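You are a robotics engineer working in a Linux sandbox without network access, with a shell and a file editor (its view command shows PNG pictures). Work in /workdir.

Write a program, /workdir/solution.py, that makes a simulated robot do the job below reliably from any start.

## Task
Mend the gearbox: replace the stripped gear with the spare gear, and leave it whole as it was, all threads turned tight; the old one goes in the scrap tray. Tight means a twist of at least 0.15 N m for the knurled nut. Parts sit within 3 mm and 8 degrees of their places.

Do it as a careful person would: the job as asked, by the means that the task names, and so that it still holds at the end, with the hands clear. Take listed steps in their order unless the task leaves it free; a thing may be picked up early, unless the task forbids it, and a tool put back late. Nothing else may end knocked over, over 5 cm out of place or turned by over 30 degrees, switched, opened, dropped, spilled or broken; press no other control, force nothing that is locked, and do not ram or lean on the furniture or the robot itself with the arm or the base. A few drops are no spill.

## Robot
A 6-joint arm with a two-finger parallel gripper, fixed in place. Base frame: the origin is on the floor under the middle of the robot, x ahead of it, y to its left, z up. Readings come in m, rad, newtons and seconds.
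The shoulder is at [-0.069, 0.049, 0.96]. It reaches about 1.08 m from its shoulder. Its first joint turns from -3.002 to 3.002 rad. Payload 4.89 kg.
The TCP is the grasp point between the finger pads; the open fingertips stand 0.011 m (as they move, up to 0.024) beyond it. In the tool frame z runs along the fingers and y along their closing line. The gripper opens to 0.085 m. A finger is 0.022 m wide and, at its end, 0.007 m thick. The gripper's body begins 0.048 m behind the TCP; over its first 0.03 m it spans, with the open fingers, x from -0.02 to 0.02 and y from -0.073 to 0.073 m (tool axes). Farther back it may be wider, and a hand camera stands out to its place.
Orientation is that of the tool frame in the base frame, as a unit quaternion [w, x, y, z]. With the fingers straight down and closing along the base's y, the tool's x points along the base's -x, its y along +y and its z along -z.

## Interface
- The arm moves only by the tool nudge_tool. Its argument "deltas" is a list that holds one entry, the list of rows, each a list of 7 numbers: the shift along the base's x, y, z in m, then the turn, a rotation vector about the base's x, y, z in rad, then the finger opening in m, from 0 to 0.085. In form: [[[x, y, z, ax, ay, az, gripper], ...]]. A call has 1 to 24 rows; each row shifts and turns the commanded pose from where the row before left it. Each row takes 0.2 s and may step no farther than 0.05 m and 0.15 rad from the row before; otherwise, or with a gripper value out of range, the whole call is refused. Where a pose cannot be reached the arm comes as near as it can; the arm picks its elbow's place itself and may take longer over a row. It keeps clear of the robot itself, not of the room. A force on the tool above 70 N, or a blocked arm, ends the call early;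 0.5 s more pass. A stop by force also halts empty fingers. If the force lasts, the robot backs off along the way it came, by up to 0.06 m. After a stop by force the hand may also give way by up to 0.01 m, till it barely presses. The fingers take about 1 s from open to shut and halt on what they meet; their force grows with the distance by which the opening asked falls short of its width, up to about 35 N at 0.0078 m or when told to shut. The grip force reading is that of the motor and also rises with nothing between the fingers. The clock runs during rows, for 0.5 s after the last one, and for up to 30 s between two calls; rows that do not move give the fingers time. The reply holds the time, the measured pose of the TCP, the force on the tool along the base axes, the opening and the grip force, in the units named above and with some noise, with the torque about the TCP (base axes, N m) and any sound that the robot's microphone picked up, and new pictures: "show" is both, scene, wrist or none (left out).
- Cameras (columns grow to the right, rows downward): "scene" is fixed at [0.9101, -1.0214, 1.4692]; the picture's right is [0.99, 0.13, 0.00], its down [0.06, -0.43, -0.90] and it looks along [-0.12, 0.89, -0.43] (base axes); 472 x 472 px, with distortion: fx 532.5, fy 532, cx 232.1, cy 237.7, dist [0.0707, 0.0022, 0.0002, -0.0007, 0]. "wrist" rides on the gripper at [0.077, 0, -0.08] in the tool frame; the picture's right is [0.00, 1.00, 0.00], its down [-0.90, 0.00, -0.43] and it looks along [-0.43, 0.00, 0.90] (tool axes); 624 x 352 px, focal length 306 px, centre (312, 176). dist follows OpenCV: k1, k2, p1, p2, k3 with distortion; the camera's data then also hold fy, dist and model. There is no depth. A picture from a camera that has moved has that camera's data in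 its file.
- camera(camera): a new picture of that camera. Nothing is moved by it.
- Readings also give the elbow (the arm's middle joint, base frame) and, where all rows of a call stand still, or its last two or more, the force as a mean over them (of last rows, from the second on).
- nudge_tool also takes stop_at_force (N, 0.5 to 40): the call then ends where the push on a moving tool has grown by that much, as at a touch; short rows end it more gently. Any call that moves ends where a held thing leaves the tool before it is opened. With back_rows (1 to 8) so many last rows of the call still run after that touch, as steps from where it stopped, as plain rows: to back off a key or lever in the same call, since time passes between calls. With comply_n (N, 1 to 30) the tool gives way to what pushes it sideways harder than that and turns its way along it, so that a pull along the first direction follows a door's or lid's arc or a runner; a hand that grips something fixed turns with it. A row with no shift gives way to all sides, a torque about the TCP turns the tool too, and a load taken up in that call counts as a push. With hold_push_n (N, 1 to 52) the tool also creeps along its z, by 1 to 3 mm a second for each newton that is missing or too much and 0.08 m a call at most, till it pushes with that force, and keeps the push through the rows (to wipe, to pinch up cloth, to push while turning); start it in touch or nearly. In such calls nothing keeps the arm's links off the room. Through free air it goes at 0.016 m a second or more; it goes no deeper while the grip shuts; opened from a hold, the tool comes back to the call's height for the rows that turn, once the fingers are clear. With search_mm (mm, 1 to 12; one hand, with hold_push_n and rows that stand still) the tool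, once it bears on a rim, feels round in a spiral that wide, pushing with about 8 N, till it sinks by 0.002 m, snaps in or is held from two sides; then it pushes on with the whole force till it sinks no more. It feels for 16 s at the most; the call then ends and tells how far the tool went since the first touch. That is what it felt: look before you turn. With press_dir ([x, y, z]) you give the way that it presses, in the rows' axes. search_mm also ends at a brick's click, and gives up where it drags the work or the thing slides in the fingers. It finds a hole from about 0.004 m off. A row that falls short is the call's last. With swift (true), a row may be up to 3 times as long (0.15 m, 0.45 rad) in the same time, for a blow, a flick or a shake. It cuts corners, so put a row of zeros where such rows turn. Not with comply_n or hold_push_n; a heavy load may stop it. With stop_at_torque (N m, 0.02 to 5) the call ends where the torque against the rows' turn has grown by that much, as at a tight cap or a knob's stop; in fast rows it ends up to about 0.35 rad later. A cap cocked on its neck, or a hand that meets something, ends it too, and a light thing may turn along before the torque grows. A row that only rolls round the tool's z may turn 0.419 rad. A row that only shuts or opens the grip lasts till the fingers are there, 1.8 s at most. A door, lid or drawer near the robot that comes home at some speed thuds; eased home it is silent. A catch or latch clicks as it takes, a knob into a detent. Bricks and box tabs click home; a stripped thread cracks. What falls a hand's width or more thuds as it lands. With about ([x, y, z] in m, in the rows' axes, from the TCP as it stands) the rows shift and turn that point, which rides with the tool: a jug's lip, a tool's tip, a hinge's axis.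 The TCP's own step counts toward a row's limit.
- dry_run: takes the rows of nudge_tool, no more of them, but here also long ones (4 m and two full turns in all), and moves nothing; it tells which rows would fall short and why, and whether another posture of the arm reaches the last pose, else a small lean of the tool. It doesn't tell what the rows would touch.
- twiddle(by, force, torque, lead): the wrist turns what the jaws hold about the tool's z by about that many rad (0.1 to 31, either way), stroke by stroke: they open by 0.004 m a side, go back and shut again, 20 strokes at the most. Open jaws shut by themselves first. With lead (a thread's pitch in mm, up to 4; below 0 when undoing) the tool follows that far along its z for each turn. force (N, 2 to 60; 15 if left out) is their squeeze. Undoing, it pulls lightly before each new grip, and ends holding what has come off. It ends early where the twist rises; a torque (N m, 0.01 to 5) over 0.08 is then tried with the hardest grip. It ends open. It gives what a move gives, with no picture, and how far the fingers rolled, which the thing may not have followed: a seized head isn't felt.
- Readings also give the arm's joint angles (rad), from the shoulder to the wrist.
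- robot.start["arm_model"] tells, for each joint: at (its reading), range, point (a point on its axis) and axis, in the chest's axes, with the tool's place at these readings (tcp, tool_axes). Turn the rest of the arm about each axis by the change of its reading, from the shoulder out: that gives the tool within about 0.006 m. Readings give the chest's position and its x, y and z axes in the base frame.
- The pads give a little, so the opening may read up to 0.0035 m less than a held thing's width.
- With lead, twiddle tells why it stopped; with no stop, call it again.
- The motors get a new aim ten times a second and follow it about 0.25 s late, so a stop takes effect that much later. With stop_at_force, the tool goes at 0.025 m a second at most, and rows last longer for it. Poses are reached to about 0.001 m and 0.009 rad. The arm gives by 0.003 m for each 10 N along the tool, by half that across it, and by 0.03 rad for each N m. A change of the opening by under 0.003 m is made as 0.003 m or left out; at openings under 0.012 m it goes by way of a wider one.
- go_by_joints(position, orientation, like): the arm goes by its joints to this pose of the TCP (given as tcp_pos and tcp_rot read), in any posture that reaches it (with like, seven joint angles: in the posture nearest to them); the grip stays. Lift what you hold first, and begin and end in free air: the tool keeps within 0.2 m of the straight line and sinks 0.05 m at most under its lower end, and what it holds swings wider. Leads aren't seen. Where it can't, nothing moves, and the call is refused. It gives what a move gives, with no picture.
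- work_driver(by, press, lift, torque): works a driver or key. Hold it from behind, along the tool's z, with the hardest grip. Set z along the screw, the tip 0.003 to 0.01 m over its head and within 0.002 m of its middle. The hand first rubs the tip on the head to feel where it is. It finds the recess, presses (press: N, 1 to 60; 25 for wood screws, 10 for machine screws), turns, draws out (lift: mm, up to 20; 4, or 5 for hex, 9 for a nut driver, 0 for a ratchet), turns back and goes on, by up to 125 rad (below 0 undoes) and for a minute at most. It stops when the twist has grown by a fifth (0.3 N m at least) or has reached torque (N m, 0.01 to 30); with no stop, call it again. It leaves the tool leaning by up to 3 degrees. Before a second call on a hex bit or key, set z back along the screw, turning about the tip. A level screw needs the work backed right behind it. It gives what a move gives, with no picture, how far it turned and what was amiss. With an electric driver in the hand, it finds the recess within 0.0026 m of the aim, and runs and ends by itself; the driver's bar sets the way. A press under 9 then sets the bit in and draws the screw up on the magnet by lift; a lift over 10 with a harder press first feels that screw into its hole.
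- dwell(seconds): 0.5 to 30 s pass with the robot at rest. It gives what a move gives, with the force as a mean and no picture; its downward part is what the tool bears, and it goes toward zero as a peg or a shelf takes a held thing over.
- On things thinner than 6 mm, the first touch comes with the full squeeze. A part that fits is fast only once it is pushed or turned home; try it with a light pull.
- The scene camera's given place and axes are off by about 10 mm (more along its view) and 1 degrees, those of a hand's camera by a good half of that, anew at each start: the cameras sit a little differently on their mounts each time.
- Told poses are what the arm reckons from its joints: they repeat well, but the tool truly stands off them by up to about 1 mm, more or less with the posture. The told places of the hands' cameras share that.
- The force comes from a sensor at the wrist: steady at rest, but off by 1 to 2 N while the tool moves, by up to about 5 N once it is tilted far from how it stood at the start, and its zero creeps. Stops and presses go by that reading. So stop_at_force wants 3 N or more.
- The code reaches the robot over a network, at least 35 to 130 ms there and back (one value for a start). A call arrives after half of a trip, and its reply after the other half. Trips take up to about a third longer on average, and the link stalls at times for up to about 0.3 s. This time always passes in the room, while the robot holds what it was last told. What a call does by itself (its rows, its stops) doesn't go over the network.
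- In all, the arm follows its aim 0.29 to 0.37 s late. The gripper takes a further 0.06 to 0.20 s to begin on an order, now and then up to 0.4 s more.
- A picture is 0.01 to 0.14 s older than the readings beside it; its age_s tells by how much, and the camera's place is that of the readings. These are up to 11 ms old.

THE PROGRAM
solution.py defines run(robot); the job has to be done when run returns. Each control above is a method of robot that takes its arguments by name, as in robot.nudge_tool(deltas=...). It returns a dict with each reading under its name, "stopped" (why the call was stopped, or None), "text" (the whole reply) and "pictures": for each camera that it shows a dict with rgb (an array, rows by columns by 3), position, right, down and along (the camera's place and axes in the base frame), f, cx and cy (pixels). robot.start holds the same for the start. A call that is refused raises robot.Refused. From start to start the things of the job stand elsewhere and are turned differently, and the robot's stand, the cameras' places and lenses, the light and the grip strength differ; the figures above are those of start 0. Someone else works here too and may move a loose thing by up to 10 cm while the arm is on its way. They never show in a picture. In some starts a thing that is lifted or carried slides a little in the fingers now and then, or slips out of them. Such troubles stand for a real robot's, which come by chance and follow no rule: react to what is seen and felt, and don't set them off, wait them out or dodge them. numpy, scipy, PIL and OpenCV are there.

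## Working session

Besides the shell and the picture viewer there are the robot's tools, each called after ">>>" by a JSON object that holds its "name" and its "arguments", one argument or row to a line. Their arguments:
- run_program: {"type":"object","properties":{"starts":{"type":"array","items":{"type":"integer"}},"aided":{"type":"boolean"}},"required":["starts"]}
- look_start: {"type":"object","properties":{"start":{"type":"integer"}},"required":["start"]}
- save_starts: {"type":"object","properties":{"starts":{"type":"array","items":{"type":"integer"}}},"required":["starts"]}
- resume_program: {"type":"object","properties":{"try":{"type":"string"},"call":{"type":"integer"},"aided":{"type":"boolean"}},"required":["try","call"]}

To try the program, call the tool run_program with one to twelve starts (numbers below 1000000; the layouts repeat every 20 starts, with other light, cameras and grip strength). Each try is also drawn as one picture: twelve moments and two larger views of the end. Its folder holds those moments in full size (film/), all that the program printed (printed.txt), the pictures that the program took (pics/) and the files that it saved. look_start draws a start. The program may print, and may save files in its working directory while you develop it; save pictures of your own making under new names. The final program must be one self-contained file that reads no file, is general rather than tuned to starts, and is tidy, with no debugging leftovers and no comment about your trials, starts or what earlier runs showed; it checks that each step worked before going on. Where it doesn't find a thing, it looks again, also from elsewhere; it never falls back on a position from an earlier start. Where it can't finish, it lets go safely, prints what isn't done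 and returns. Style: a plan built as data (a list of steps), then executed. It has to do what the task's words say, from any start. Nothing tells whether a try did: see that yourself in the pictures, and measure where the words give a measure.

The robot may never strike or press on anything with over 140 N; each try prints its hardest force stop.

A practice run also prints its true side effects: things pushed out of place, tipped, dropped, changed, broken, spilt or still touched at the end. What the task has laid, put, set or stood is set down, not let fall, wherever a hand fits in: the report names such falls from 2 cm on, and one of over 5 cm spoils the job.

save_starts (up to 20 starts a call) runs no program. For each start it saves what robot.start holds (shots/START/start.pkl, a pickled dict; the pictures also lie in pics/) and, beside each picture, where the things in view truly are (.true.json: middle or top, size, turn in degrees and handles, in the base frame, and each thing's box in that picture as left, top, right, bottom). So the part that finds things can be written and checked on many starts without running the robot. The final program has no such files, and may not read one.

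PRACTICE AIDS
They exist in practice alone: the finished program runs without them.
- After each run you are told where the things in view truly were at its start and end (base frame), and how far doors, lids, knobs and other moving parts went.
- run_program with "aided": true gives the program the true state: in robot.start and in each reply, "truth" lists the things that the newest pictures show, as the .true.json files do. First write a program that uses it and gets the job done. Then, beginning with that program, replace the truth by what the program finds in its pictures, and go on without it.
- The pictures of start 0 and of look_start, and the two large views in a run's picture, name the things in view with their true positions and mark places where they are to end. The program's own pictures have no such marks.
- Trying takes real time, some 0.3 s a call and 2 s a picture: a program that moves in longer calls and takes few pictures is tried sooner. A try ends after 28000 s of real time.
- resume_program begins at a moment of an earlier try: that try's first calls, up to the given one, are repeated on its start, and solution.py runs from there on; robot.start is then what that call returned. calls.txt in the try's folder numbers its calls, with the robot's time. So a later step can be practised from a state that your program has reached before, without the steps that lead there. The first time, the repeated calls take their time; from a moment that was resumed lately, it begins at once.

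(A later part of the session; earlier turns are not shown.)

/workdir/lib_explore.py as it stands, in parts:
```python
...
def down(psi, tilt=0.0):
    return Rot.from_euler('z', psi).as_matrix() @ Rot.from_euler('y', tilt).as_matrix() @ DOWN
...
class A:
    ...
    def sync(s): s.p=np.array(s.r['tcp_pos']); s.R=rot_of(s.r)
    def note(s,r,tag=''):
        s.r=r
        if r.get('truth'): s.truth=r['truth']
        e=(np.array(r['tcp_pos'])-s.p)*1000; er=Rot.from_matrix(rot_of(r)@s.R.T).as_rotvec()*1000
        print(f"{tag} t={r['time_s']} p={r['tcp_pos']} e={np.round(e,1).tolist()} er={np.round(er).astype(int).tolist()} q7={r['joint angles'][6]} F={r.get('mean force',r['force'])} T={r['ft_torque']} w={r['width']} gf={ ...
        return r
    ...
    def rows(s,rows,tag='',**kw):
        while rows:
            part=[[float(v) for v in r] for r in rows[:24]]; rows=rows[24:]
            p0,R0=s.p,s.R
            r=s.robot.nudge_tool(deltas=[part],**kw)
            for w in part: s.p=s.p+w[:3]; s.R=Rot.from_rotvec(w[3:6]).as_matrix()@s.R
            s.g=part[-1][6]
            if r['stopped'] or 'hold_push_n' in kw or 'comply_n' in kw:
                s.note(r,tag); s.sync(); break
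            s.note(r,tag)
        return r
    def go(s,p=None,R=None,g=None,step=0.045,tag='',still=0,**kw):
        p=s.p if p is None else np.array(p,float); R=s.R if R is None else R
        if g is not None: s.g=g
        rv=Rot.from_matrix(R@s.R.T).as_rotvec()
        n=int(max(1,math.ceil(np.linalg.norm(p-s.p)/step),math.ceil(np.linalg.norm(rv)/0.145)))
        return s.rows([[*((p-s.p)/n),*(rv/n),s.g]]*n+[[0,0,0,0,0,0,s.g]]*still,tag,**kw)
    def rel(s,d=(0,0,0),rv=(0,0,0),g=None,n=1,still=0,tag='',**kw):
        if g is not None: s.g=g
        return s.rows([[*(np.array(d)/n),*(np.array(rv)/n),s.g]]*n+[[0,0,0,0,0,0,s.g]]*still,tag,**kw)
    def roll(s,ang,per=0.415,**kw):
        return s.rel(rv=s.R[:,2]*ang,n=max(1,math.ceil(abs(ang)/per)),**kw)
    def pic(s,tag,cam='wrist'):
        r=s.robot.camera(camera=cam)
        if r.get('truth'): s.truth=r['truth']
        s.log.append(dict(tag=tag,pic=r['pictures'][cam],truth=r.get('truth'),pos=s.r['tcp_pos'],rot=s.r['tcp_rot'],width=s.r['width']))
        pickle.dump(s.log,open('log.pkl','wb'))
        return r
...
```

View /workdir/tmp/s.png

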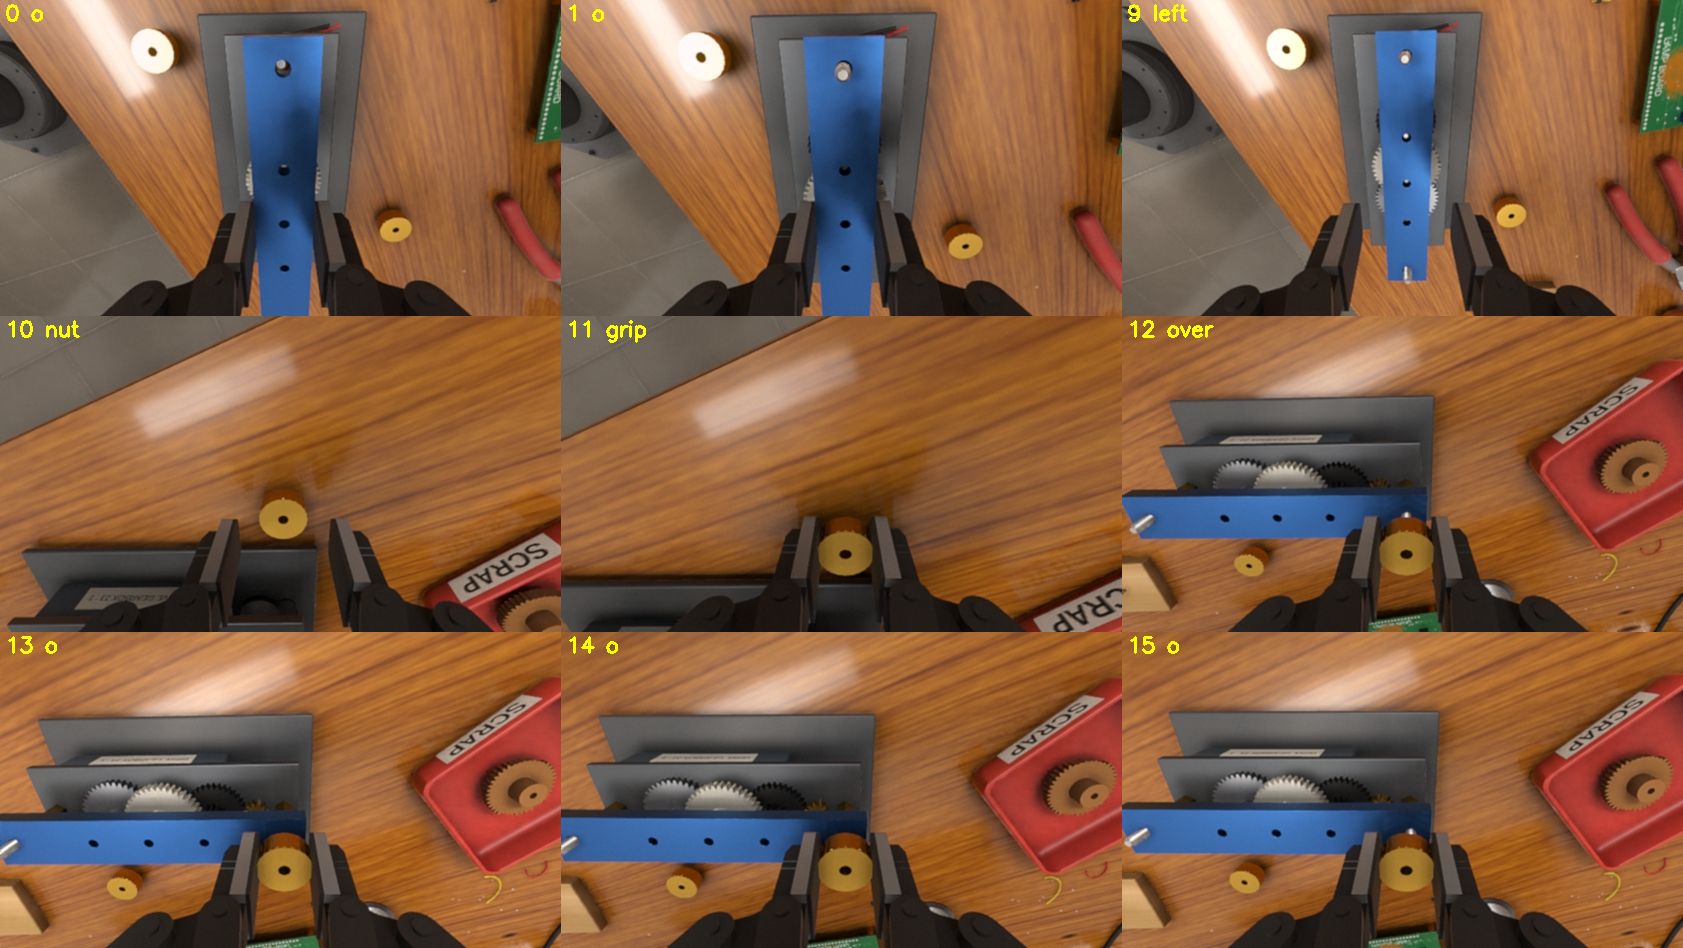

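```bash
cd /workdir && cat lib_explore.py > solution.py; cat >> solution.py <<'EOF'
def run(robot):
    a=A(robot); a.g=0.0
    c=np.array([0.7319,0.4418]); yaw=math.radians(-66)
    u=np.array([math.cos(yaw),math.sin(yaw)]); v=np.array([-u[1],u[0]])
    s=c-0.066*u
    def T(): 
        a.pic('o'); print('     ',[(o['centre'],o['yaw'],o['tilt']) for o in a.truth if o['name']=='gearbox' or (o['name']=='knurled nut' and o['centre'][2]>0.8)])
    a.rel(g=0.033,still=1); T()
    a.go([*s,0.8495],down(yaw+math.pi/2),still=1)
    z=0.8495
    for k in range(8):
        q=a.r['joint angles'][6]
        a.roll(-2.8-q,tag='back')
        e=np.array([*s,z])-a.r['tcp_pos']
        a.rel(g=0,tag='grip')
        n=14
        r=a.rows([[0,0,-0.0008*5.6/6.283/n,*(a.R[:,2]*5.6/n),0]]*n,tag='TURN',stop_at_torque=0.12)
        z-=0.0008*5.6/6.283
        T()
        a.rel(g=0.033)
        if r['stopped']: break
    q=a.r['joint angles'][6]
    a.roll(0-q,tag='back')
    for k in range(3):
        r=robot.twiddle(by=6,force=20,torque=0.3,lead=0.8); a.note(r,'TW'); print(r['text'][-500:]); a.sync(); T()
EOF
```

```text
(no output)
```

>>> {"name": "resume_program", "arguments": {
  "try": "runs/012_start0",
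  "call": 286,
  "aided": true
}}

```text
start 0: the program ran to its end; ended at 855 s after 45 calls; force stops 0; side effects: none; picture: runs/013_start0/film.png
truly, at the start (base frame, m): gearbox middle [0.732, 0.442, 0.789], turned -66.0 degrees; metal gear middle [0.743, 0.417, 0.798], turned -66.0 degrees; spare gear middle [0.918, 0.318, 0.771], turned -64.0 degrees; gearbox bridge middle [0.732, 0.442, 0.815], turned -66.0 degrees; knurled nut middle [0.705, 0.502, 0.826], turned -66.0 degrees; knurled nut middle [0.759, 0.382, 0.826], turned -66.0 degrees; stripped gear middle [0.732, 0.442, 0.799], turned -66.0 degrees; scrap top [0.642, 0.642, 0.754], turned -24.0 degrees
truly, at the end (base frame, m): gearbox middle [0.733, 0.442, 0.789], turned -66.0 degrees; black gear middle [0.722, 0.466, 0.798], turned -66.0 degrees; metal gear middle [0.744, 0.417, 0.798], turned -66.0 degrees; spare gear middle [0.733, 0.442, 0.799], turned -47.0 degrees; gearbox bridge middle [0.733, 0.442, 0.815], turned -67.0 degrees; knurled nut middle [0.706, 0.502, 0.826], turned -115.0 degrees; knurled nut middle [0.837, 0.418, 0.757], turned -66.0 degrees; stripped gear middle [0.642, 0.641, 0.765], turned -66.0 degrees; scrap top [0.642, 0.642, 0.754], turned -24.0 degrees; pin header offcut middle [0.804, 0.577, 0.751], turned -65.0 degrees; scrap tray middle [0.642, 0.642, 0.762], turned -24.0 degrees; solder reel middle [0.806, 0.629, 0.761], turned -45.0 degrees; lamp circuit board middle [0.88, 0.569, 0.761], turned -54.0 degrees; pliers middle [0.984, 0.442, 0.758], turned -28.0 degrees; brass wool middle [0.933, 0.665, 0.772], slid to -0.0 (shut 0.0, open 0.012); brass tip cleaner middle [0.933, 0.665, 0.765], turned -45.0 degrees
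truly, parts that move: brass wool slides from 0 (shut) to 12 (open) mm: -0 at the start, -0 to -0 on the way, -0 at the end
 F=[0.02, 0.25, -0.12] T=[-0.05, -0.04, 0.01] w=0.0327 gf=0.2
back t=767.9 p=[0.705, 0.5025, 0.8429] e=[-0.4, 0.9, 0.1] er=[0, 1, 30] q7=-0.002 F=[0.0, 0.2, -0.5] T=[-0.02, -0.01, 0.0] w=0.0327 gf=0.0
TW t=781.0 p=[0.7053, 0.5017, 0.8428] e=[-0.1, 0.1, 0.0] er=[-2, 1, -379] q7=0.405 F=[-0.19, 0.6, -0.18] T=[-0.08, -0.01, 0.01] w=0.0348 gf=0.1 fingers rolled: 0.14 strokes: 2 stopped: the twist at the wrist rose to the torque asked for
time_s: 781.0
tcp_pos: [0.7053, 0.5017, 0.8428]
tcp_rot: [-0.001, -0.045, 0.999, 0.0]
force: [-0.1, 0.8, -0.2]
mean force: [-0.19, 0.6, -0.18]
ft_torque: [-0.08, -0.01, 0.01]
width: 0.0348
grip_force: 0.1
joint angles: [0.496, 0.92, 0.0, 0.997, 1.915, 1.571, 0.405]
elbow: [0.3541, 0.1669, 1.2178]
chest position: [-0.0, -0.0002, 0.9601]
chest axes: [[1.0, 0.0, 0.0], [0.0, 1.0, 0.0], [0.0, 0.0, 1.0]]
fingers rolled: 0.14
strokes: 2
stopped: the twist at the wrist rose to the torque asked for
      [([0.732, 0.442, 0.789], -66.0, 0), ([0.705, 0.502, 0.826], -98.0, 0)]
TW t=793.5 p=[0.7052, 0.5016, 0.8428] e=[-0.1, -0.1, 0.0] er=[0, 0, -114] q7=0.52 F=[-0.54, -0.03, 0.04] T=[0.06, -0.1, 0.01] w=0.0348 gf=0.0 fingers rolled: 0.087 strokes: 2 stopped: the twist at the wrist rose to the torque asked for
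time_s: 793.5
tcp_pos: [0.7052, 0.5016, 0.8428]
tcp_rot: [-0.001, 0.012, 1.0, 0.0]
force: [-0.7, -0.3, -0.2]
mean force: [-0.54, -0.03, 0.04]
ft_torque: [0.06, -0.1, 0.01]
width: 0.0348
grip_force: 0.0
joint angles: [0.496, 0.92, 0.0, 0.997, 1.915, 1.571, 0.52]
elbow: [0.3541, 0.1669, 1.2178]
chest position: [-0.0, -0.0002, 0.9601]
chest axes: [[1.0, 0.0, 0.0], [0.0, 1.0, 0.0], [0.0, 0.0, 1.0]]
fingers rolled: 0.087
strokes: 2
stopped: the twist at the wrist rose to the torque asked for
      [([0.732, 0.442, 0.789], -66.0, 0), ([0.705, 0.502, 0.826], -100.0, 0)]
TW t=855.1 p=[0.7054, 0.5015, 0.8435] e=[0.2, -0.1, 0.7] er=[0, 2, -405] q7=0.923 F=[0.04, 0.9, -0.86] T=[-0.14, -0.01, 0.0] w=0.0351 gf=0.0 fingers rolled: 6.004 strokes: 8
time_s: 855.1
tcp_pos: [0.7054, 0.5015, 0.8435]
tcp_rot: [-0.002, 0.213, 0.977, 0.0]
force: [0.0, 1.1, -0.6]
mean force: [0.04, 0.9, -0.86]
ft_torque: [-0.14, -0.01, 0.0]
width: 0.0351
grip_force: 0.0
joint angles: [0.496, 0.918, 0.0, 0.997, 1.913, 1.569, 0.923]
elbow: [0.3541, 0.1669, 1.2178]
chest position: [-0.0, -0.0002, 0.9601]
chest axes: [[1.0, 0.0, 0.0], [0.0, 1.0, 0.0], [0.0, 0.0, 1.0]]
fingers rolled: 6.004
strokes: 8
      [([0.733, 0.442, 0.789], -66.0, 0), ([0.706, 0.502, 0.826], -115.0, 0)]
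```

```bash
cd /workdir && cut -c1-260 runs/013_start0/printed.txt | grep -v '^ t=' ; tail -1 runs/013_start0/calls.txt
```

```text
      [([0.732, 0.442, 0.789], -66.0, 0), ([0.705, 0.502, 0.831], -67.0, 0)]
back t=700.2 p=[0.7054, 0.5015, 0.8497] e=[0.3, -0.6, 0.2] er=[2, 2, 6] q7=-2.805 F=[-0.4, 0.0, 0.0] T=[0.02, -0.06, 0.0] w=0.0332 gf=0.2
grip t=701.6 p=[0.7053, 0.5018, 0.8497] e=[0.2, -0.3, 0.2] er=[2, 2, 8] q7=-2.805 F=[-0.57, 0.72, -0.16] T=[0.06, -0.1, 0.02] w=0.0227 gf=34.3
TURN t=705.1 p=[0.7053, 0.5023, 0.8489] e=[0.2, 0.2, 0.1] er=[2, 1, 4] q7=2.8 F=[-0.3, 3.0, 1.8] T=[-0.06, -0.01, 0.03] w=0.0227 gf=34.8
      [([0.732, 0.442, 0.789], -66.0, 0), ([0.705, 0.502, 0.831], -28.0, 0)]
back t=710.1 p=[0.7055, 0.5014, 0.8483] e=[0.4, -0.7, -0.5] er=[-2, 2, 6] q7=-2.801 F=[0.0, 1.0, -0.3] T=[-0.13, -0.02, 0.01] w=0.0327 gf=0.1
grip t=711.5 p=[0.7055, 0.5021, 0.8484] e=[0.4, 0.0, -0.4] er=[0, 2, 6] q7=-2.803 F=[0.05, 2.85, 0.25] T=[-0.11, 0.01, 0.01] w=0.0232 gf=35.1
TURN t=715.0 p=[0.7051, 0.5023, 0.8479] e=[0.0, 0.2, -0.2] er=[1, -2, 3] q7=2.801 F=[0.0, 3.6, 1.6] T=[-0.13, 0.03, 0.03] w=0.0232 gf=35.2
      [([0.732, 0.442, 0.789], -66.0, 0), ([0.705, 0.502, 0.83], 11.0, 0)]
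back t=719.8 p=[0.7054, 0.5014, 0.847] e=[0.3, -0.7, -1.1] er=[-2, 4, 3] q7=-2.801 F=[-0.2, 0.3, 0.1] T=[-0.01, -0.05, 0.02] w=0.0327 gf=0.1
grip t=721.2 p=[0.7054, 0.502, 0.8472] e=[0.3, -0.1, -0.9] er=[0, 4, 5] q7=-2.803 F=[-0.2, 2.42, 0.03] T=[-0.1, -0.01, 0.02] w=0.0235 gf=34.8
TURN t=724.8 p=[0.7051, 0.502, 0.8463] e=[0.0, -0.1, -1.1] er=[-1, 2, -2] q7=2.805 F=[-0.8, 2.8, 1.4] T=[-0.03, -0.06, 0.02] w=0.0235 gf=35.1
      [([0.732, 0.442, 0.789], -66.0, 0), ([0.705, 0.502, 0.829], 50.0, 0)]
back t=729.6 p=[0.7053, 0.501, 0.8454] e=[0.2, -1.1, -2.0] er=[0, 4, 5] q7=-2.8 F=[0.1, 0.7, -0.3] T=[-0.09, 0.02, 0.02] w=0.0332 gf=0.0
grip t=731.0 p=[0.7054, 0.5017, 0.8459] e=[0.3, -0.4, -1.5] er=[2, 4, 5] q7=-2.801 F=[0.21, 2.58, 0.03] T=[-0.08, 0.06, 0.01] w=0.0227 gf=35.1
TURN t=734.5 p=[0.7053, 0.502, 0.845] e=[0.2, -0.1, -1.6] er=[3, 3, 4] q7=2.801 F=[-0.3, 3.9, 1.2] T=[-0.13, -0.01, 0.04] w=0.0227 gf=34.8
      [([0.732, 0.442, 0.789], -66.0, 0), ([0.705, 0.502, 0.828], 89.0, 0)]
back t=739.4 p=[0.7053, 0.5016, 0.8439] e=[0.2, -0.5, -2.7] er=[-2, 2, 2] q7=-2.8 F=[-0.4, 0.4, -0.3] T=[-0.03, -0.07, 0.02] w=0.0327 gf=0.0
grip t=741.0 p=[0.7053, 0.5019, 0.8441] e=[0.2, -0.2, -2.5] er=[-2, 2, 4] q7=-2.801 F=[-0.41, 1.06, -0.42] T=[0.03, -0.05, 0.03] w=0.0232 gf=34.4
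TURN t=744.7 p=[0.7052, 0.5021, 0.8434] e=[0.1, 0.0, -2.5] er=[0, 0, -1] q7=2.805 F=[-1.2, 3.5, 1.8] T=[-0.08, -0.09, 0.03] w=0.0232 gf=34.9
      [([0.732, 0.442, 0.789], -66.0, 0), ([0.705, 0.502, 0.828], 128.0, 0)]
back t=749.7 p=[0.7055, 0.5011, 0.8425] e=[0.4, -1.0, -3.4] er=[0, 6, -2] q7=-2.794 F=[-0.5, 0.9, -0.1] T=[-0.12, -0.07, 0.01] w=0.0327 gf=0.0
grip t=751.2 p=[0.7052, 0.5016, 0.843] e=[0.1, -0.5, -2.9] er=[2, 6, -2] q7=-2.794 F=[-0.32, 2.14, 0.66] T=[0.03, -0.01, 0.01] w=0.0235 gf=34.4
TURN t=755.4 p=[0.7052, 0.5019, 0.8428] e=[0.1, -0.2, -2.4] er=[0, 0, 0] q7=2.806 F=[-0.3, 2.8, 1.9] T=[0.04, -0.04, 0.04] w=0.0235 gf=34.8
      [([0.732, 0.442, 0.789], -66.0, 0), ([0.705, 0.502, 0.827], 167.0, 0)]
back t=760.1 p=[0.705, 0.5012, 0.8421] e=[-0.1, -0.9, -3.1] er=[-2, 4, 2] q7=-2.801 F=[-1.1, 0.6, 2.3] T=[-0.17, -0.02, -0.02] w=0.0332 gf=0.7
grip t=761.5 p=[0.7059, 0.5021, 0.8429] e=[0.8, 0.0, -2.3] er=[-2, 2, 4] q7=-2.803 F=[-0.75, 0.86, 2.31] T=[0.0, -0.05, -0.01] w=0.0232 gf=35.0
TURN t=764.7 p=[0.7054, 0.5016, 0.8428] e=[0.3, -0.5, -1.7] er=[2, 1, 1062] q7=1.738 F=[-0.4, -0.8, 0.6] T=[0.02, -0.1, -0.16] w=0.0227 gf=35.0 stopped in row 13: the torque grew by the amount asked; the commanded pose is now the measured one
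      [([0.732, 0.442, 0.789], -66.0, 0), ([0.705, 0.502, 0.826], -86.0, 0)]
back t=767.9 p=[0.705, 0.5025, 0.8429] e=[-0.4, 0.9, 0.1] er=[0, 1, 30] q7=-0.002 F=[0.0, 0.2, -0.5] T=[-0.02, -0.01, 0.0] w=0.0327 gf=0.0
TW t=781.0 p=[0.7053, 0.5017, 0.8428] e=[-0.1, 0.1, 0.0] er=[-2, 1, -379] q7=0.405 F=[-0.19, 0.6, -0.18] T=[-0.08, -0.01, 0.01] w=0.0348 gf=0.1 fingers rolled: 0.14 strokes: 2 stopped: the twist at the wrist rose to the torque asked for
time_s: 781.0
tcp_pos: [0.7053, 0.5017, 0.8428]
tcp_rot: [-0.001, -0.045, 0.999, 0.0]
force: [-0.1, 0.8, -0.2]
mean force: [-0.19, 0.6, -0.18]
ft_torque: [-0.08, -0.01, 0.01]
width: 0.0348
grip_force: 0.1
joint angles: [0.496, 0.92, 0.0, 0.997, 1.915, 1.571, 0.405]
elbow: [0.3541, 0.1669, 1.2178]
chest position: [-0.0, -0.0002, 0.9601]
chest axes: [[1.0, 0.0, 0.0], [0.0, 1.0, 0.0], [0.0, 0.0, 1.0]]
fingers rolled: 0.14
strokes: 2
stopped: the twist at the wrist rose to the torque asked for
      [([0.732, 0.442, 0.789], -66.0, 0), ([0.705, 0.502, 0.826], -98.0, 0)]
TW t=793.5 p=[0.7052, 0.5016, 0.8428] e=[-0.1, -0.1, 0.0] er=[0, 0, -114] q7=0.52 F=[-0.54, -0.03, 0.04] T=[0.06, -0.1, 0.01] w=0.0348 gf=0.0 fingers rolled: 0.087 strokes: 2 stopped: the twist at the wrist rose to the torque asked for
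time_s: 793.5
tcp_pos: [0.7052, 0.5016, 0.8428]
tcp_rot: [-0.001, 0.012, 1.0, 0.0]
force: [-0.7, -0.3, -0.2]
mean force: [-0.54, -0.03, 0.04]
ft_torque: [0.06, -0.1, 0.01]
width: 0.0348
grip_force: 0.0
joint angles: [0.496, 0.92, 0.0, 0.997, 1.915, 1.571, 0.52]
elbow: [0.3541, 0.1669, 1.2178]
chest position: [-0.0, -0.0002, 0.9601]
chest axes: [[1.0, 0.0, 0.0], [0.0, 1.0, 0.0], [0.0, 0.0, 1.0]]
fingers rolled: 0.087
strokes: 2
stopped: the twist at the wrist rose to the torque asked for
      [([0.732, 0.442, 0.789], -66.0, 0), ([0.705, 0.502, 0.826], -100.0, 0)]
TW t=855.1 p=[0.7054, 0.5015, 0.8435] e=[0.2, -0.1, 0.7] er=[0, 2, -405] q7=0.923 F=[0.04, 0.9, -0.86] T=[-0.14, -0.01, 0.0] w=0.0351 gf=0.0 fingers rolled: 6.004 strokes: 8
time_s: 855.1
tcp_pos: [0.7054, 0.5015, 0.8435]
tcp_rot: [-0.002, 0.213, 0.977, 0.0]
force: [0.0, 1.1, -0.6]
mean force: [0.04, 0.9, -0.86]
ft_torque: [-0.14, -0.01, 0.0]
width: 0.0351
grip_force: 0.0
joint angles: [0.496, 0.918, 0.0, 0.997, 1.913, 1.569, 0.923]
elbow: [0.3541, 0.1669, 1.2178]
chest position: [-0.0, -0.0002, 0.9601]
chest axes: [[1.0, 0.0, 0.0], [0.0, 1.0, 0.0], [0.0, 0.0, 1.0]]
fingers rolled: 6.004
strokes: 8
      [([0.733, 0.442, 0.789], -66.0, 0), ([0.706, 0.502, 0.826], -115.0, 0)]
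331 855.2 s camera
```

```bash
cd /workdir && sed -n 314,331p runs/013_start0/calls.txt; ls runs/013_start0; python - <<'EOF'
import re
s=open('lib_explore.py').read()
s=s.replace("""            part=[[float(v) for v in r] for r in rows[:24]]; rows=rows[24:]
""","""            arr=np.array(rows[:24],float); rows=rows[24:]
            arr[:,:6]=np.diff(np.round(np.cumsum(arr[:,:6],0),4),axis=0,prepend=0)
            part=np.round(arr,4).tolist()
""")
open('lib_explore.py','w').write(s)
EOF
cat lib_explore.py > solution.py; cat >> solution.py <<'EOF'
def run(robot):
    a=A(robot); a.g=0.033
    def T(tag=''):
        r=a.pic('o'); print('##',tag,'q7',a.r['joint angles'][6],'Tz',a.r['ft_torque'][2],'F',a.r['force'],[(o['yaw']) for o in a.truth if o['name']=='gearbox' or (o['name']=='knurled nut' and o['centre'][2]>0.8)])
    p=np.array([0.7053,0.5019,0.8445])
    a.go(p,a.R,still=1)
    R0=a.R
    a.rel(g=0); a.roll(3.9); T('start')
    for k in range(24):
        a.roll(0.07,still=1); T('tighten')
        if a.r['ft_torque'][2]<-0.23: break
    a.rel(still=4); T('hold')
    a.rel(g=0.033); T('open'); a.rel(g=0); T('regrip')
    for k in range(8):
        a.roll(0.03,still=1); T('again')
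        if a.r['ft_torque'][2]<-0.23: break
    a.rel(g=0.033); T('open'); a.rel(g=0); T('regrip')
    for k in range(12):
        a.roll(-0.04,still=1); T('undo')
    for k in range(20):
        a.roll(0.08,still=1); T('max')
    a.rel(g=0.033); T('open')
EOF
```

```text
314 746.1 s nudge_tool
315 749.7 s nudge_tool
316 751.2 s nudge_tool
317 755.4 s nudge_tool
318 755.4 s camera
319 756.6 s nudge_tool
320 760.1 s nudge_tool
321 761.5 s nudge_tool
322 764.7 s nudge_tool
323 764.8 s camera
324 766.1 s nudge_tool
325 767.9 s nudge_tool
326 781.0 s twiddle
327 781.0 s camera
328 793.5 s twiddle
329 793.5 s camera
330 855.1 s twiddle
331 855.2 s camera
calls.txt
film
film.png
log.pkl
pics
printed.txt
solution.py
```

>>> {"name": "resume_program", "arguments": {
  "try": "runs/013_start0",
  "call": 320,
  "aided": true
}}

```text
start 0: the program ran to its end; ended at 855 s after 144 calls; force stops 0; side effects: none; picture: runs/014_start0/film.png
truly, at the start (base frame, m): gearbox middle [0.732, 0.442, 0.789], turned -66.0 degrees; metal gear middle [0.743, 0.417, 0.798], turned -66.0 degrees; spare gear middle [0.918, 0.318, 0.771], turned -64.0 degrees; gearbox bridge middle [0.732, 0.442, 0.815], turned -66.0 degrees; knurled nut middle [0.705, 0.502, 0.826], turned -66.0 degrees; knurled nut middle [0.759, 0.382, 0.826], turned -66.0 degrees; stripped gear middle [0.732, 0.442, 0.799], turned -66.0 degrees; scrap top [0.642, 0.642, 0.754], turned -24.0 degrees
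truly, at the end (base frame, m): gearbox middle [0.736, 0.434, 0.789], turned -69.0 degrees; black gear middle [0.727, 0.459, 0.798], turned -69.0 degrees; metal gear middle [0.746, 0.409, 0.798], turned -69.0 degrees; spare gear middle [0.736, 0.434, 0.799], turned -49.0 degrees; gearbox bridge middle [0.737, 0.434, 0.815], turned -69.0 degrees; knurled nut middle [0.712, 0.496, 0.826], turned -100.0 degrees; knurled nut middle [0.837, 0.418, 0.757], turned -66.0 degrees; stripped gear middle [0.642, 0.641, 0.765], turned -66.0 degrees; scrap top [0.642, 0.642, 0.754], turned -24.0 degrees; scrap tray middle [0.642, 0.642, 0.762], turned -24.0 degrees; solder reel middle [0.806, 0.629, 0.761], turned -45.0 degrees; lamp circuit board middle [0.88, 0.569, 0.761], turned -54.0 degrees; pliers middle [0.984, 0.442, 0.758], turned -28.0 degrees; spares block middle [0.918, 0.318, 0.761], turned -64.0 degrees; brass wool middle [0.933, 0.665, 0.772], slid to -0.0 (shut 0.0, open 0.012); brass tip cleaner middle [0.933, 0.665, 0.765], turned -45.0 degrees
truly, parts that move: brass wool slides from 0 (shut) to 12 (open) mm: -0 at the start, -0 to -0 on the way, -0 at the end
] e=[3.0, -3.7, -0.7] er=[25, 6, 590] q7=3.058 F=[-1.5, 8.0, -0.5] T=[-0.14, -0.1, 0.14] w=0.0232 gf=35.0 out of reach, approached as far as the arm can: row 1 (row 1: joint 6 at its end (1 is at the shoulder); short by 0.001 m and 0.07 rad)
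## max q7 3.058 Tz 0.14 F [-1.5, 8.0, -0.5] [-68.0, -99.0]
 t=847.6 p=[0.7086, 0.4973, 0.8438] e=[3.3, -4.6, -0.7] er=[26, 7, 668] q7=3.06 F=[-2.2, 7.2, -0.4] T=[-0.18, -0.1, 0.08] w=0.0232 gf=34.6 out of reach, approached as far as the arm can: row 1 (row 1: joint 6 at its end (1 is at the shoulder); short by 0.001 m and 0.07 rad)
## max q7 3.06 Tz 0.08 F [-2.2, 7.2, -0.4] [-68.0, -99.0]
 t=848.7 p=[0.709, 0.496, 0.8435] e=[3.7, -5.9, -1.0] er=[27, 6, 746] q7=3.058 F=[-2.2, 6.9, -0.2] T=[-0.16, -0.15, 0.1] w=0.0232 gf=34.7 out of reach, approached as far as the arm can: row 1 (row 1: joint 6 at its end (1 is at the shoulder); short by 0.001 m and 0.07 rad)
## max q7 3.058 Tz 0.1 F [-2.2, 6.9, -0.2] [-68.0, -99.0]
 t=849.7 p=[0.7093, 0.4957, 0.8439] e=[4.0, -6.2, -0.6] er=[31, 3, 822] q7=3.061 F=[-2.2, 7.8, 0.8] T=[-0.22, -0.15, 0.13] w=0.0232 gf=35.0 out of reach, approached as far as the arm can: row 1 (row 1: joint 6 at its end (1 is at the shoulder); short by 0.001 m and 0.07 rad)
## max q7 3.061 Tz 0.13 F [-2.2, 7.8, 0.8] [-68.0, -99.0]
 t=850.8 p=[0.7102, 0.494, 0.8433] e=[4.9, -7.9, -1.2] er=[31, 2, 902] q7=3.06 F=[-2.0, 5.6, -0.3] T=[-0.25, -0.2, 0.1] w=0.0232 gf=34.6 out of reach, approached as far as the arm can: row 1 (row 1: joint 6 at its end (1 is at the shoulder); short by 0.001 m and 0.07 rad)
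## max q7 3.06 Tz 0.1 F [-2.0, 5.6, -0.3] [-68.0, -99.0]
 t=851.8 p=[0.7102, 0.4939, 0.8432] e=[4.9, -8.0, -1.3] er=[32, 2, 982] q7=3.06 F=[-2.4, 5.3, 0.0] T=[-0.22, -0.18, 0.06] w=0.0232 gf=34.6 out of reach, approached as far as the arm can: row 1 (row 1: joint 6 at its end (1 is at the shoulder); short by 0.001 m and 0.07 rad)
## max q7 3.06 Tz 0.06 F [-2.4, 5.3, 0.0] [-68.0, -99.0]
 t=852.8 p=[0.7107, 0.4935, 0.8442] e=[5.4, -8.4, -0.3] er=[39, 1, 1060] q7=3.06 F=[-2.9, 7.5, -0.2] T=[-0.25, -0.32, 0.14] w=0.0232 gf=34.9 out of reach, approached as far as the arm can: row 1 (row 1: joint 6 at its end (1 is at the shoulder); short by 0.001 m and 0.07 rad)
## max q7 3.06 Tz 0.14 F [-2.9, 7.5, -0.2] [-69.0, -100.0]
 t=854.9 p=[0.7106, 0.494, 0.8434] e=[5.3, -7.9, -1.1] er=[32, 1, 1060] q7=3.061 F=[-0.63, 0.74, -0.42] T=[-0.07, -0.11, 0.0] w=0.0327 gf=0.1
## open q7 3.061 Tz 0.0 F [-0.7, 0.6, -0.2] [-69.0, -100.0]
```

```bash
cd /workdir && grep -i -e '^##' -e sound -e crack runs/014_start0/printed.txt | cut -c1-160; tail -1 runs/014_start0/calls.txt
```

```text
## start q7 1.101 Tz 0.05 F [-0.1, 2.7, -0.2] [-66.0, -54.0]
## tighten q7 1.171 Tz 0.06 F [-0.3, 3.2, -0.5] [-66.0, -58.0]
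## tighten q7 1.241 Tz 0.05 F [0.1, 3.5, -0.5] [-66.0, -61.0]
## tighten q7 1.306 Tz 0.05 F [0.6, 3.7, -0.1] [-66.0, -65.0]
## tighten q7 1.379 Tz 0.07 F [-0.2, 3.0, -0.4] [-66.0, -69.0]
## tighten q7 1.454 Tz 0.08 F [0.1, 4.2, -0.4] [-66.0, -72.0]
## tighten q7 1.515 Tz 0.08 F [1.2, 4.6, 0.0] [-66.0, -75.0]
## tighten q7 1.587 Tz 0.05 F [0.0, 0.8, 0.0] [-66.0, -79.0]
## tighten q7 1.656 Tz 0.06 F [0.2, 0.1, -0.4] [-66.0, -82.0]
## tighten q7 1.726 Tz 0.14 F [0.9, 1.4, -0.3] [-66.0, -85.0]
## tighten q7 1.796 Tz 0.16 F [0.2, 0.1, -0.4] [-66.0, -89.0]
## tighten q7 1.864 Tz 0.2 F [1.1, 0.5, -0.7] [-66.0, -92.0]
## tighten q7 1.929 Tz 0.25 F [1.5, 0.6, -0.2] [-66.0, -94.0]
## tighten q7 2.0 Tz 0.25 F [2.0, 0.5, -0.6] [-66.0, -97.0]
## tighten q7 2.073 Tz 0.28 F [2.1, 2.5, 0.1] [-66.0, -99.0]
## tighten q7 2.145 Tz 0.26 F [1.7, 1.6, -0.1] [-66.0, -100.0]
## tighten q7 2.213 Tz 0.2 F [0.3, 0.3, 0.1] [-66.0, -100.0]
## tighten q7 2.281 Tz 0.16 F [0.7, 0.7, -0.6] [-67.0, -101.0]
## tighten q7 2.358 Tz 0.07 F [-0.2, 0.2, -0.2] [-66.0, -101.0]
## tighten q7 2.428 Tz 0.05 F [0.0, 1.0, -0.2] [-67.0, -101.0]
## tighten q7 2.496 Tz 0.13 F [0.0, -0.5, 0.3] [-67.0, -101.0]
## tighten q7 2.56 Tz 0.17 F [1.6, 0.1, -0.9] [-67.0, -101.0]
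## tighten q7 2.632 Tz 0.33 F [2.5, 0.2, -0.9] [-67.0, -102.0]
## tighten q7 2.702 Tz 0.27 F [1.6, -0.1, 0.6] [-67.0, -103.0]
## tighten q7 2.775 Tz 0.24 F [0.4, 0.1, 0.1] [-67.0, -103.0]
## hold q7 2.779 Tz 0.1 F [0.6, 0.2, -0.4] [-67.0, -103.0]
## open q7 2.779 Tz 0.0 F [-0.3, 0.6, 0.0] [-67.0, -103.0]
## regrip q7 2.779 Tz 0.01 F [1.1, -0.7, 0.5] [-67.0, -103.0]
## again q7 2.806 Tz 0.23 F [-0.1, 0.1, -0.1] [-67.0, -103.0]
## again q7 2.838 Tz 0.2 F [-0.8, 0.2, 0.4] [-67.0, -104.0]
## again q7 2.864 Tz 0.14 F [-0.1, 0.9, 0.0] [-67.0, -104.0]
## again q7 2.897 Tz 0.15 F [-0.2, 1.3, 0.4] [-67.0, -104.0]
## again q7 2.925 Tz 0.13 F [0.0, 0.1, 0.3] [-67.0, -104.0]
## again q7 2.958 Tz 0.12 F [0.3, 0.6, -0.3] [-67.0, -104.0]
## again q7 2.988 Tz 0.1 F [0.3, 0.9, 0.3] [-67.0, -104.0]
## again q7 3.021 Tz 0.02 F [-0.5, 1.2, 0.1] [-67.0, -104.0]
## open q7 3.021 Tz 0.01 F [-0.4, 0.3, 0.1] [-67.0, -104.0]
## regrip q7 3.023 Tz -0.03 F [-0.3, -0.3, 0.6] [-67.0, -104.0]
## undo q7 2.988 Tz -0.19 F [0.6, 0.1, -0.1] [-67.0, -103.0]
## undo q7 2.948 Tz -0.28 F [0.9, -0.9, 0.3] [-67.0, -100.0]
## undo q7 2.908 Tz -0.22 F [0.4, -0.1, 0.1] [-67.0, -98.0]
## undo q7 2.868 Tz -0.19 F [0.1, -0.6, -0.3] [-67.0, -96.0]
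## undo q7 2.826 Tz -0.16 F [1.0, -0.8, 0.2] [-67.0, -94.0]
## undo q7 2.784 Tz -0.09 F [-0.7, 0.5, -0.3] [-67.0, -92.0]
## undo q7 2.742 Tz -0.1 F [0.4, 0.0, -0.2] [-67.0, -89.0]
## undo q7 2.705 Tz -0.16 F [-1.7, 0.3, 0.5] [-67.0, -87.0]
## undo q7 2.663 Tz -0.09 F [-0.3, -3.1, 0.0] [-67.0, -85.0]
## undo q7 2.625 Tz -0.11 F [-0.4, -2.8, -0.4] [-67.0, -82.0]
## undo q7 2.581 Tz -0.06 F [-0.3, -2.5, 0.5] [-67.0, -80.0]
## undo q7 2.543 Tz -0.09 F [-0.8, -3.0, -0.4] [-67.0, -78.0]
## max q7 2.62 Tz 0.08 F [0.9, 1.4, 0.5] [-67.0, -79.0]
## max q7 2.7 Tz 0.12 F [-1.6, 0.7, 0.3] [-67.0, -83.0]
## max q7 2.78 Tz 0.14 F [0.0, 0.4, -0.9] [-67.0, -86.0]
## max q7 2.854 Tz 0.18 F [-0.8, 0.5, 0.0] [-67.0, -90.0]
## max q7 2.932 Tz 0.17 F [-0.4, 0.7, -0.3] [-67.0, -93.0]
## max q7 3.011 Tz 0.28 F [-0.7, 1.4, -0.5] [-67.0, -96.0]
## max q7 3.054 Tz 0.16 F [-2.4, 3.8, -0.8] [-67.0, -98.0]
## max q7 3.06 Tz 0.16 F [0.0, 6.2, -0.8] [-67.0, -98.0]
## max q7 3.06 Tz 0.04 F [-2.1, 6.7, -0.9] [-68.0, -98.0]
## max q7 3.061 Tz 0.13 F [-1.5, 8.2, -0.6] [-68.0, -98.0]
## max q7 3.061 Tz 0.08 F [-2.2, 7.4, -0.5] [-68.0, -98.0]
## max q7 3.06 Tz 0.06 F [-1.8, 7.9, -0.4] [-68.0, -99.0]
## max q7 3.06 Tz 0.09 F [-1.8, 8.0, 0.0] [-68.0, -99.0]
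## max q7 3.058 Tz 0.14 F [-1.5, 8.0, -0.5] [-68.0, -99.0]
## max q7 3.06 Tz 0.08 F [-2.2, 7.2, -0.4] [-68.0, -99.0]
## max q7 3.058 Tz 0.1 F [-2.2, 6.9, -0.2] [-68.0, -99.0]
## max q7 3.061 Tz 0.13 F [-2.2, 7.8, 0.8] [-68.0, -99.0]
## max q7 3.06 Tz 0.1 F [-2.0, 5.6, -0.3] [-68.0, -99.0]
## max q7 3.06 Tz 0.06 F [-2.4, 5.3, 0.0] [-68.0, -99.0]
## max q7 3.06 Tz 0.14 F [-2.9, 7.5, -0.2] [-69.0, -100.0]
## open q7 3.061 Tz 0.0 F [-0.7, 0.6, -0.2] [-69.0, -100.0]
464 855.0 s camera
```

```bash
cd /workdir && python - <<'EOF'
import pickle,glob,cv2,numpy as np
rows=[]
ims=[]
for d in sorted(glob.glob('runs/008_*')):
    L=pickle.load(open(d+'/log.pkl','rb'))
    im=L[0]['pic']['rgb'][:,:,::-1].copy(); cv2.putText(im,d[-2:],(5,20),0,0.7,(0,255,255),2); ims.append(im)
cv2.imwrite('tmp/s.png',np.vstack([np.hstack(ims[k:k+3]) for k in range(0,12,3)]))
EOF
```

```text
(no output)
```

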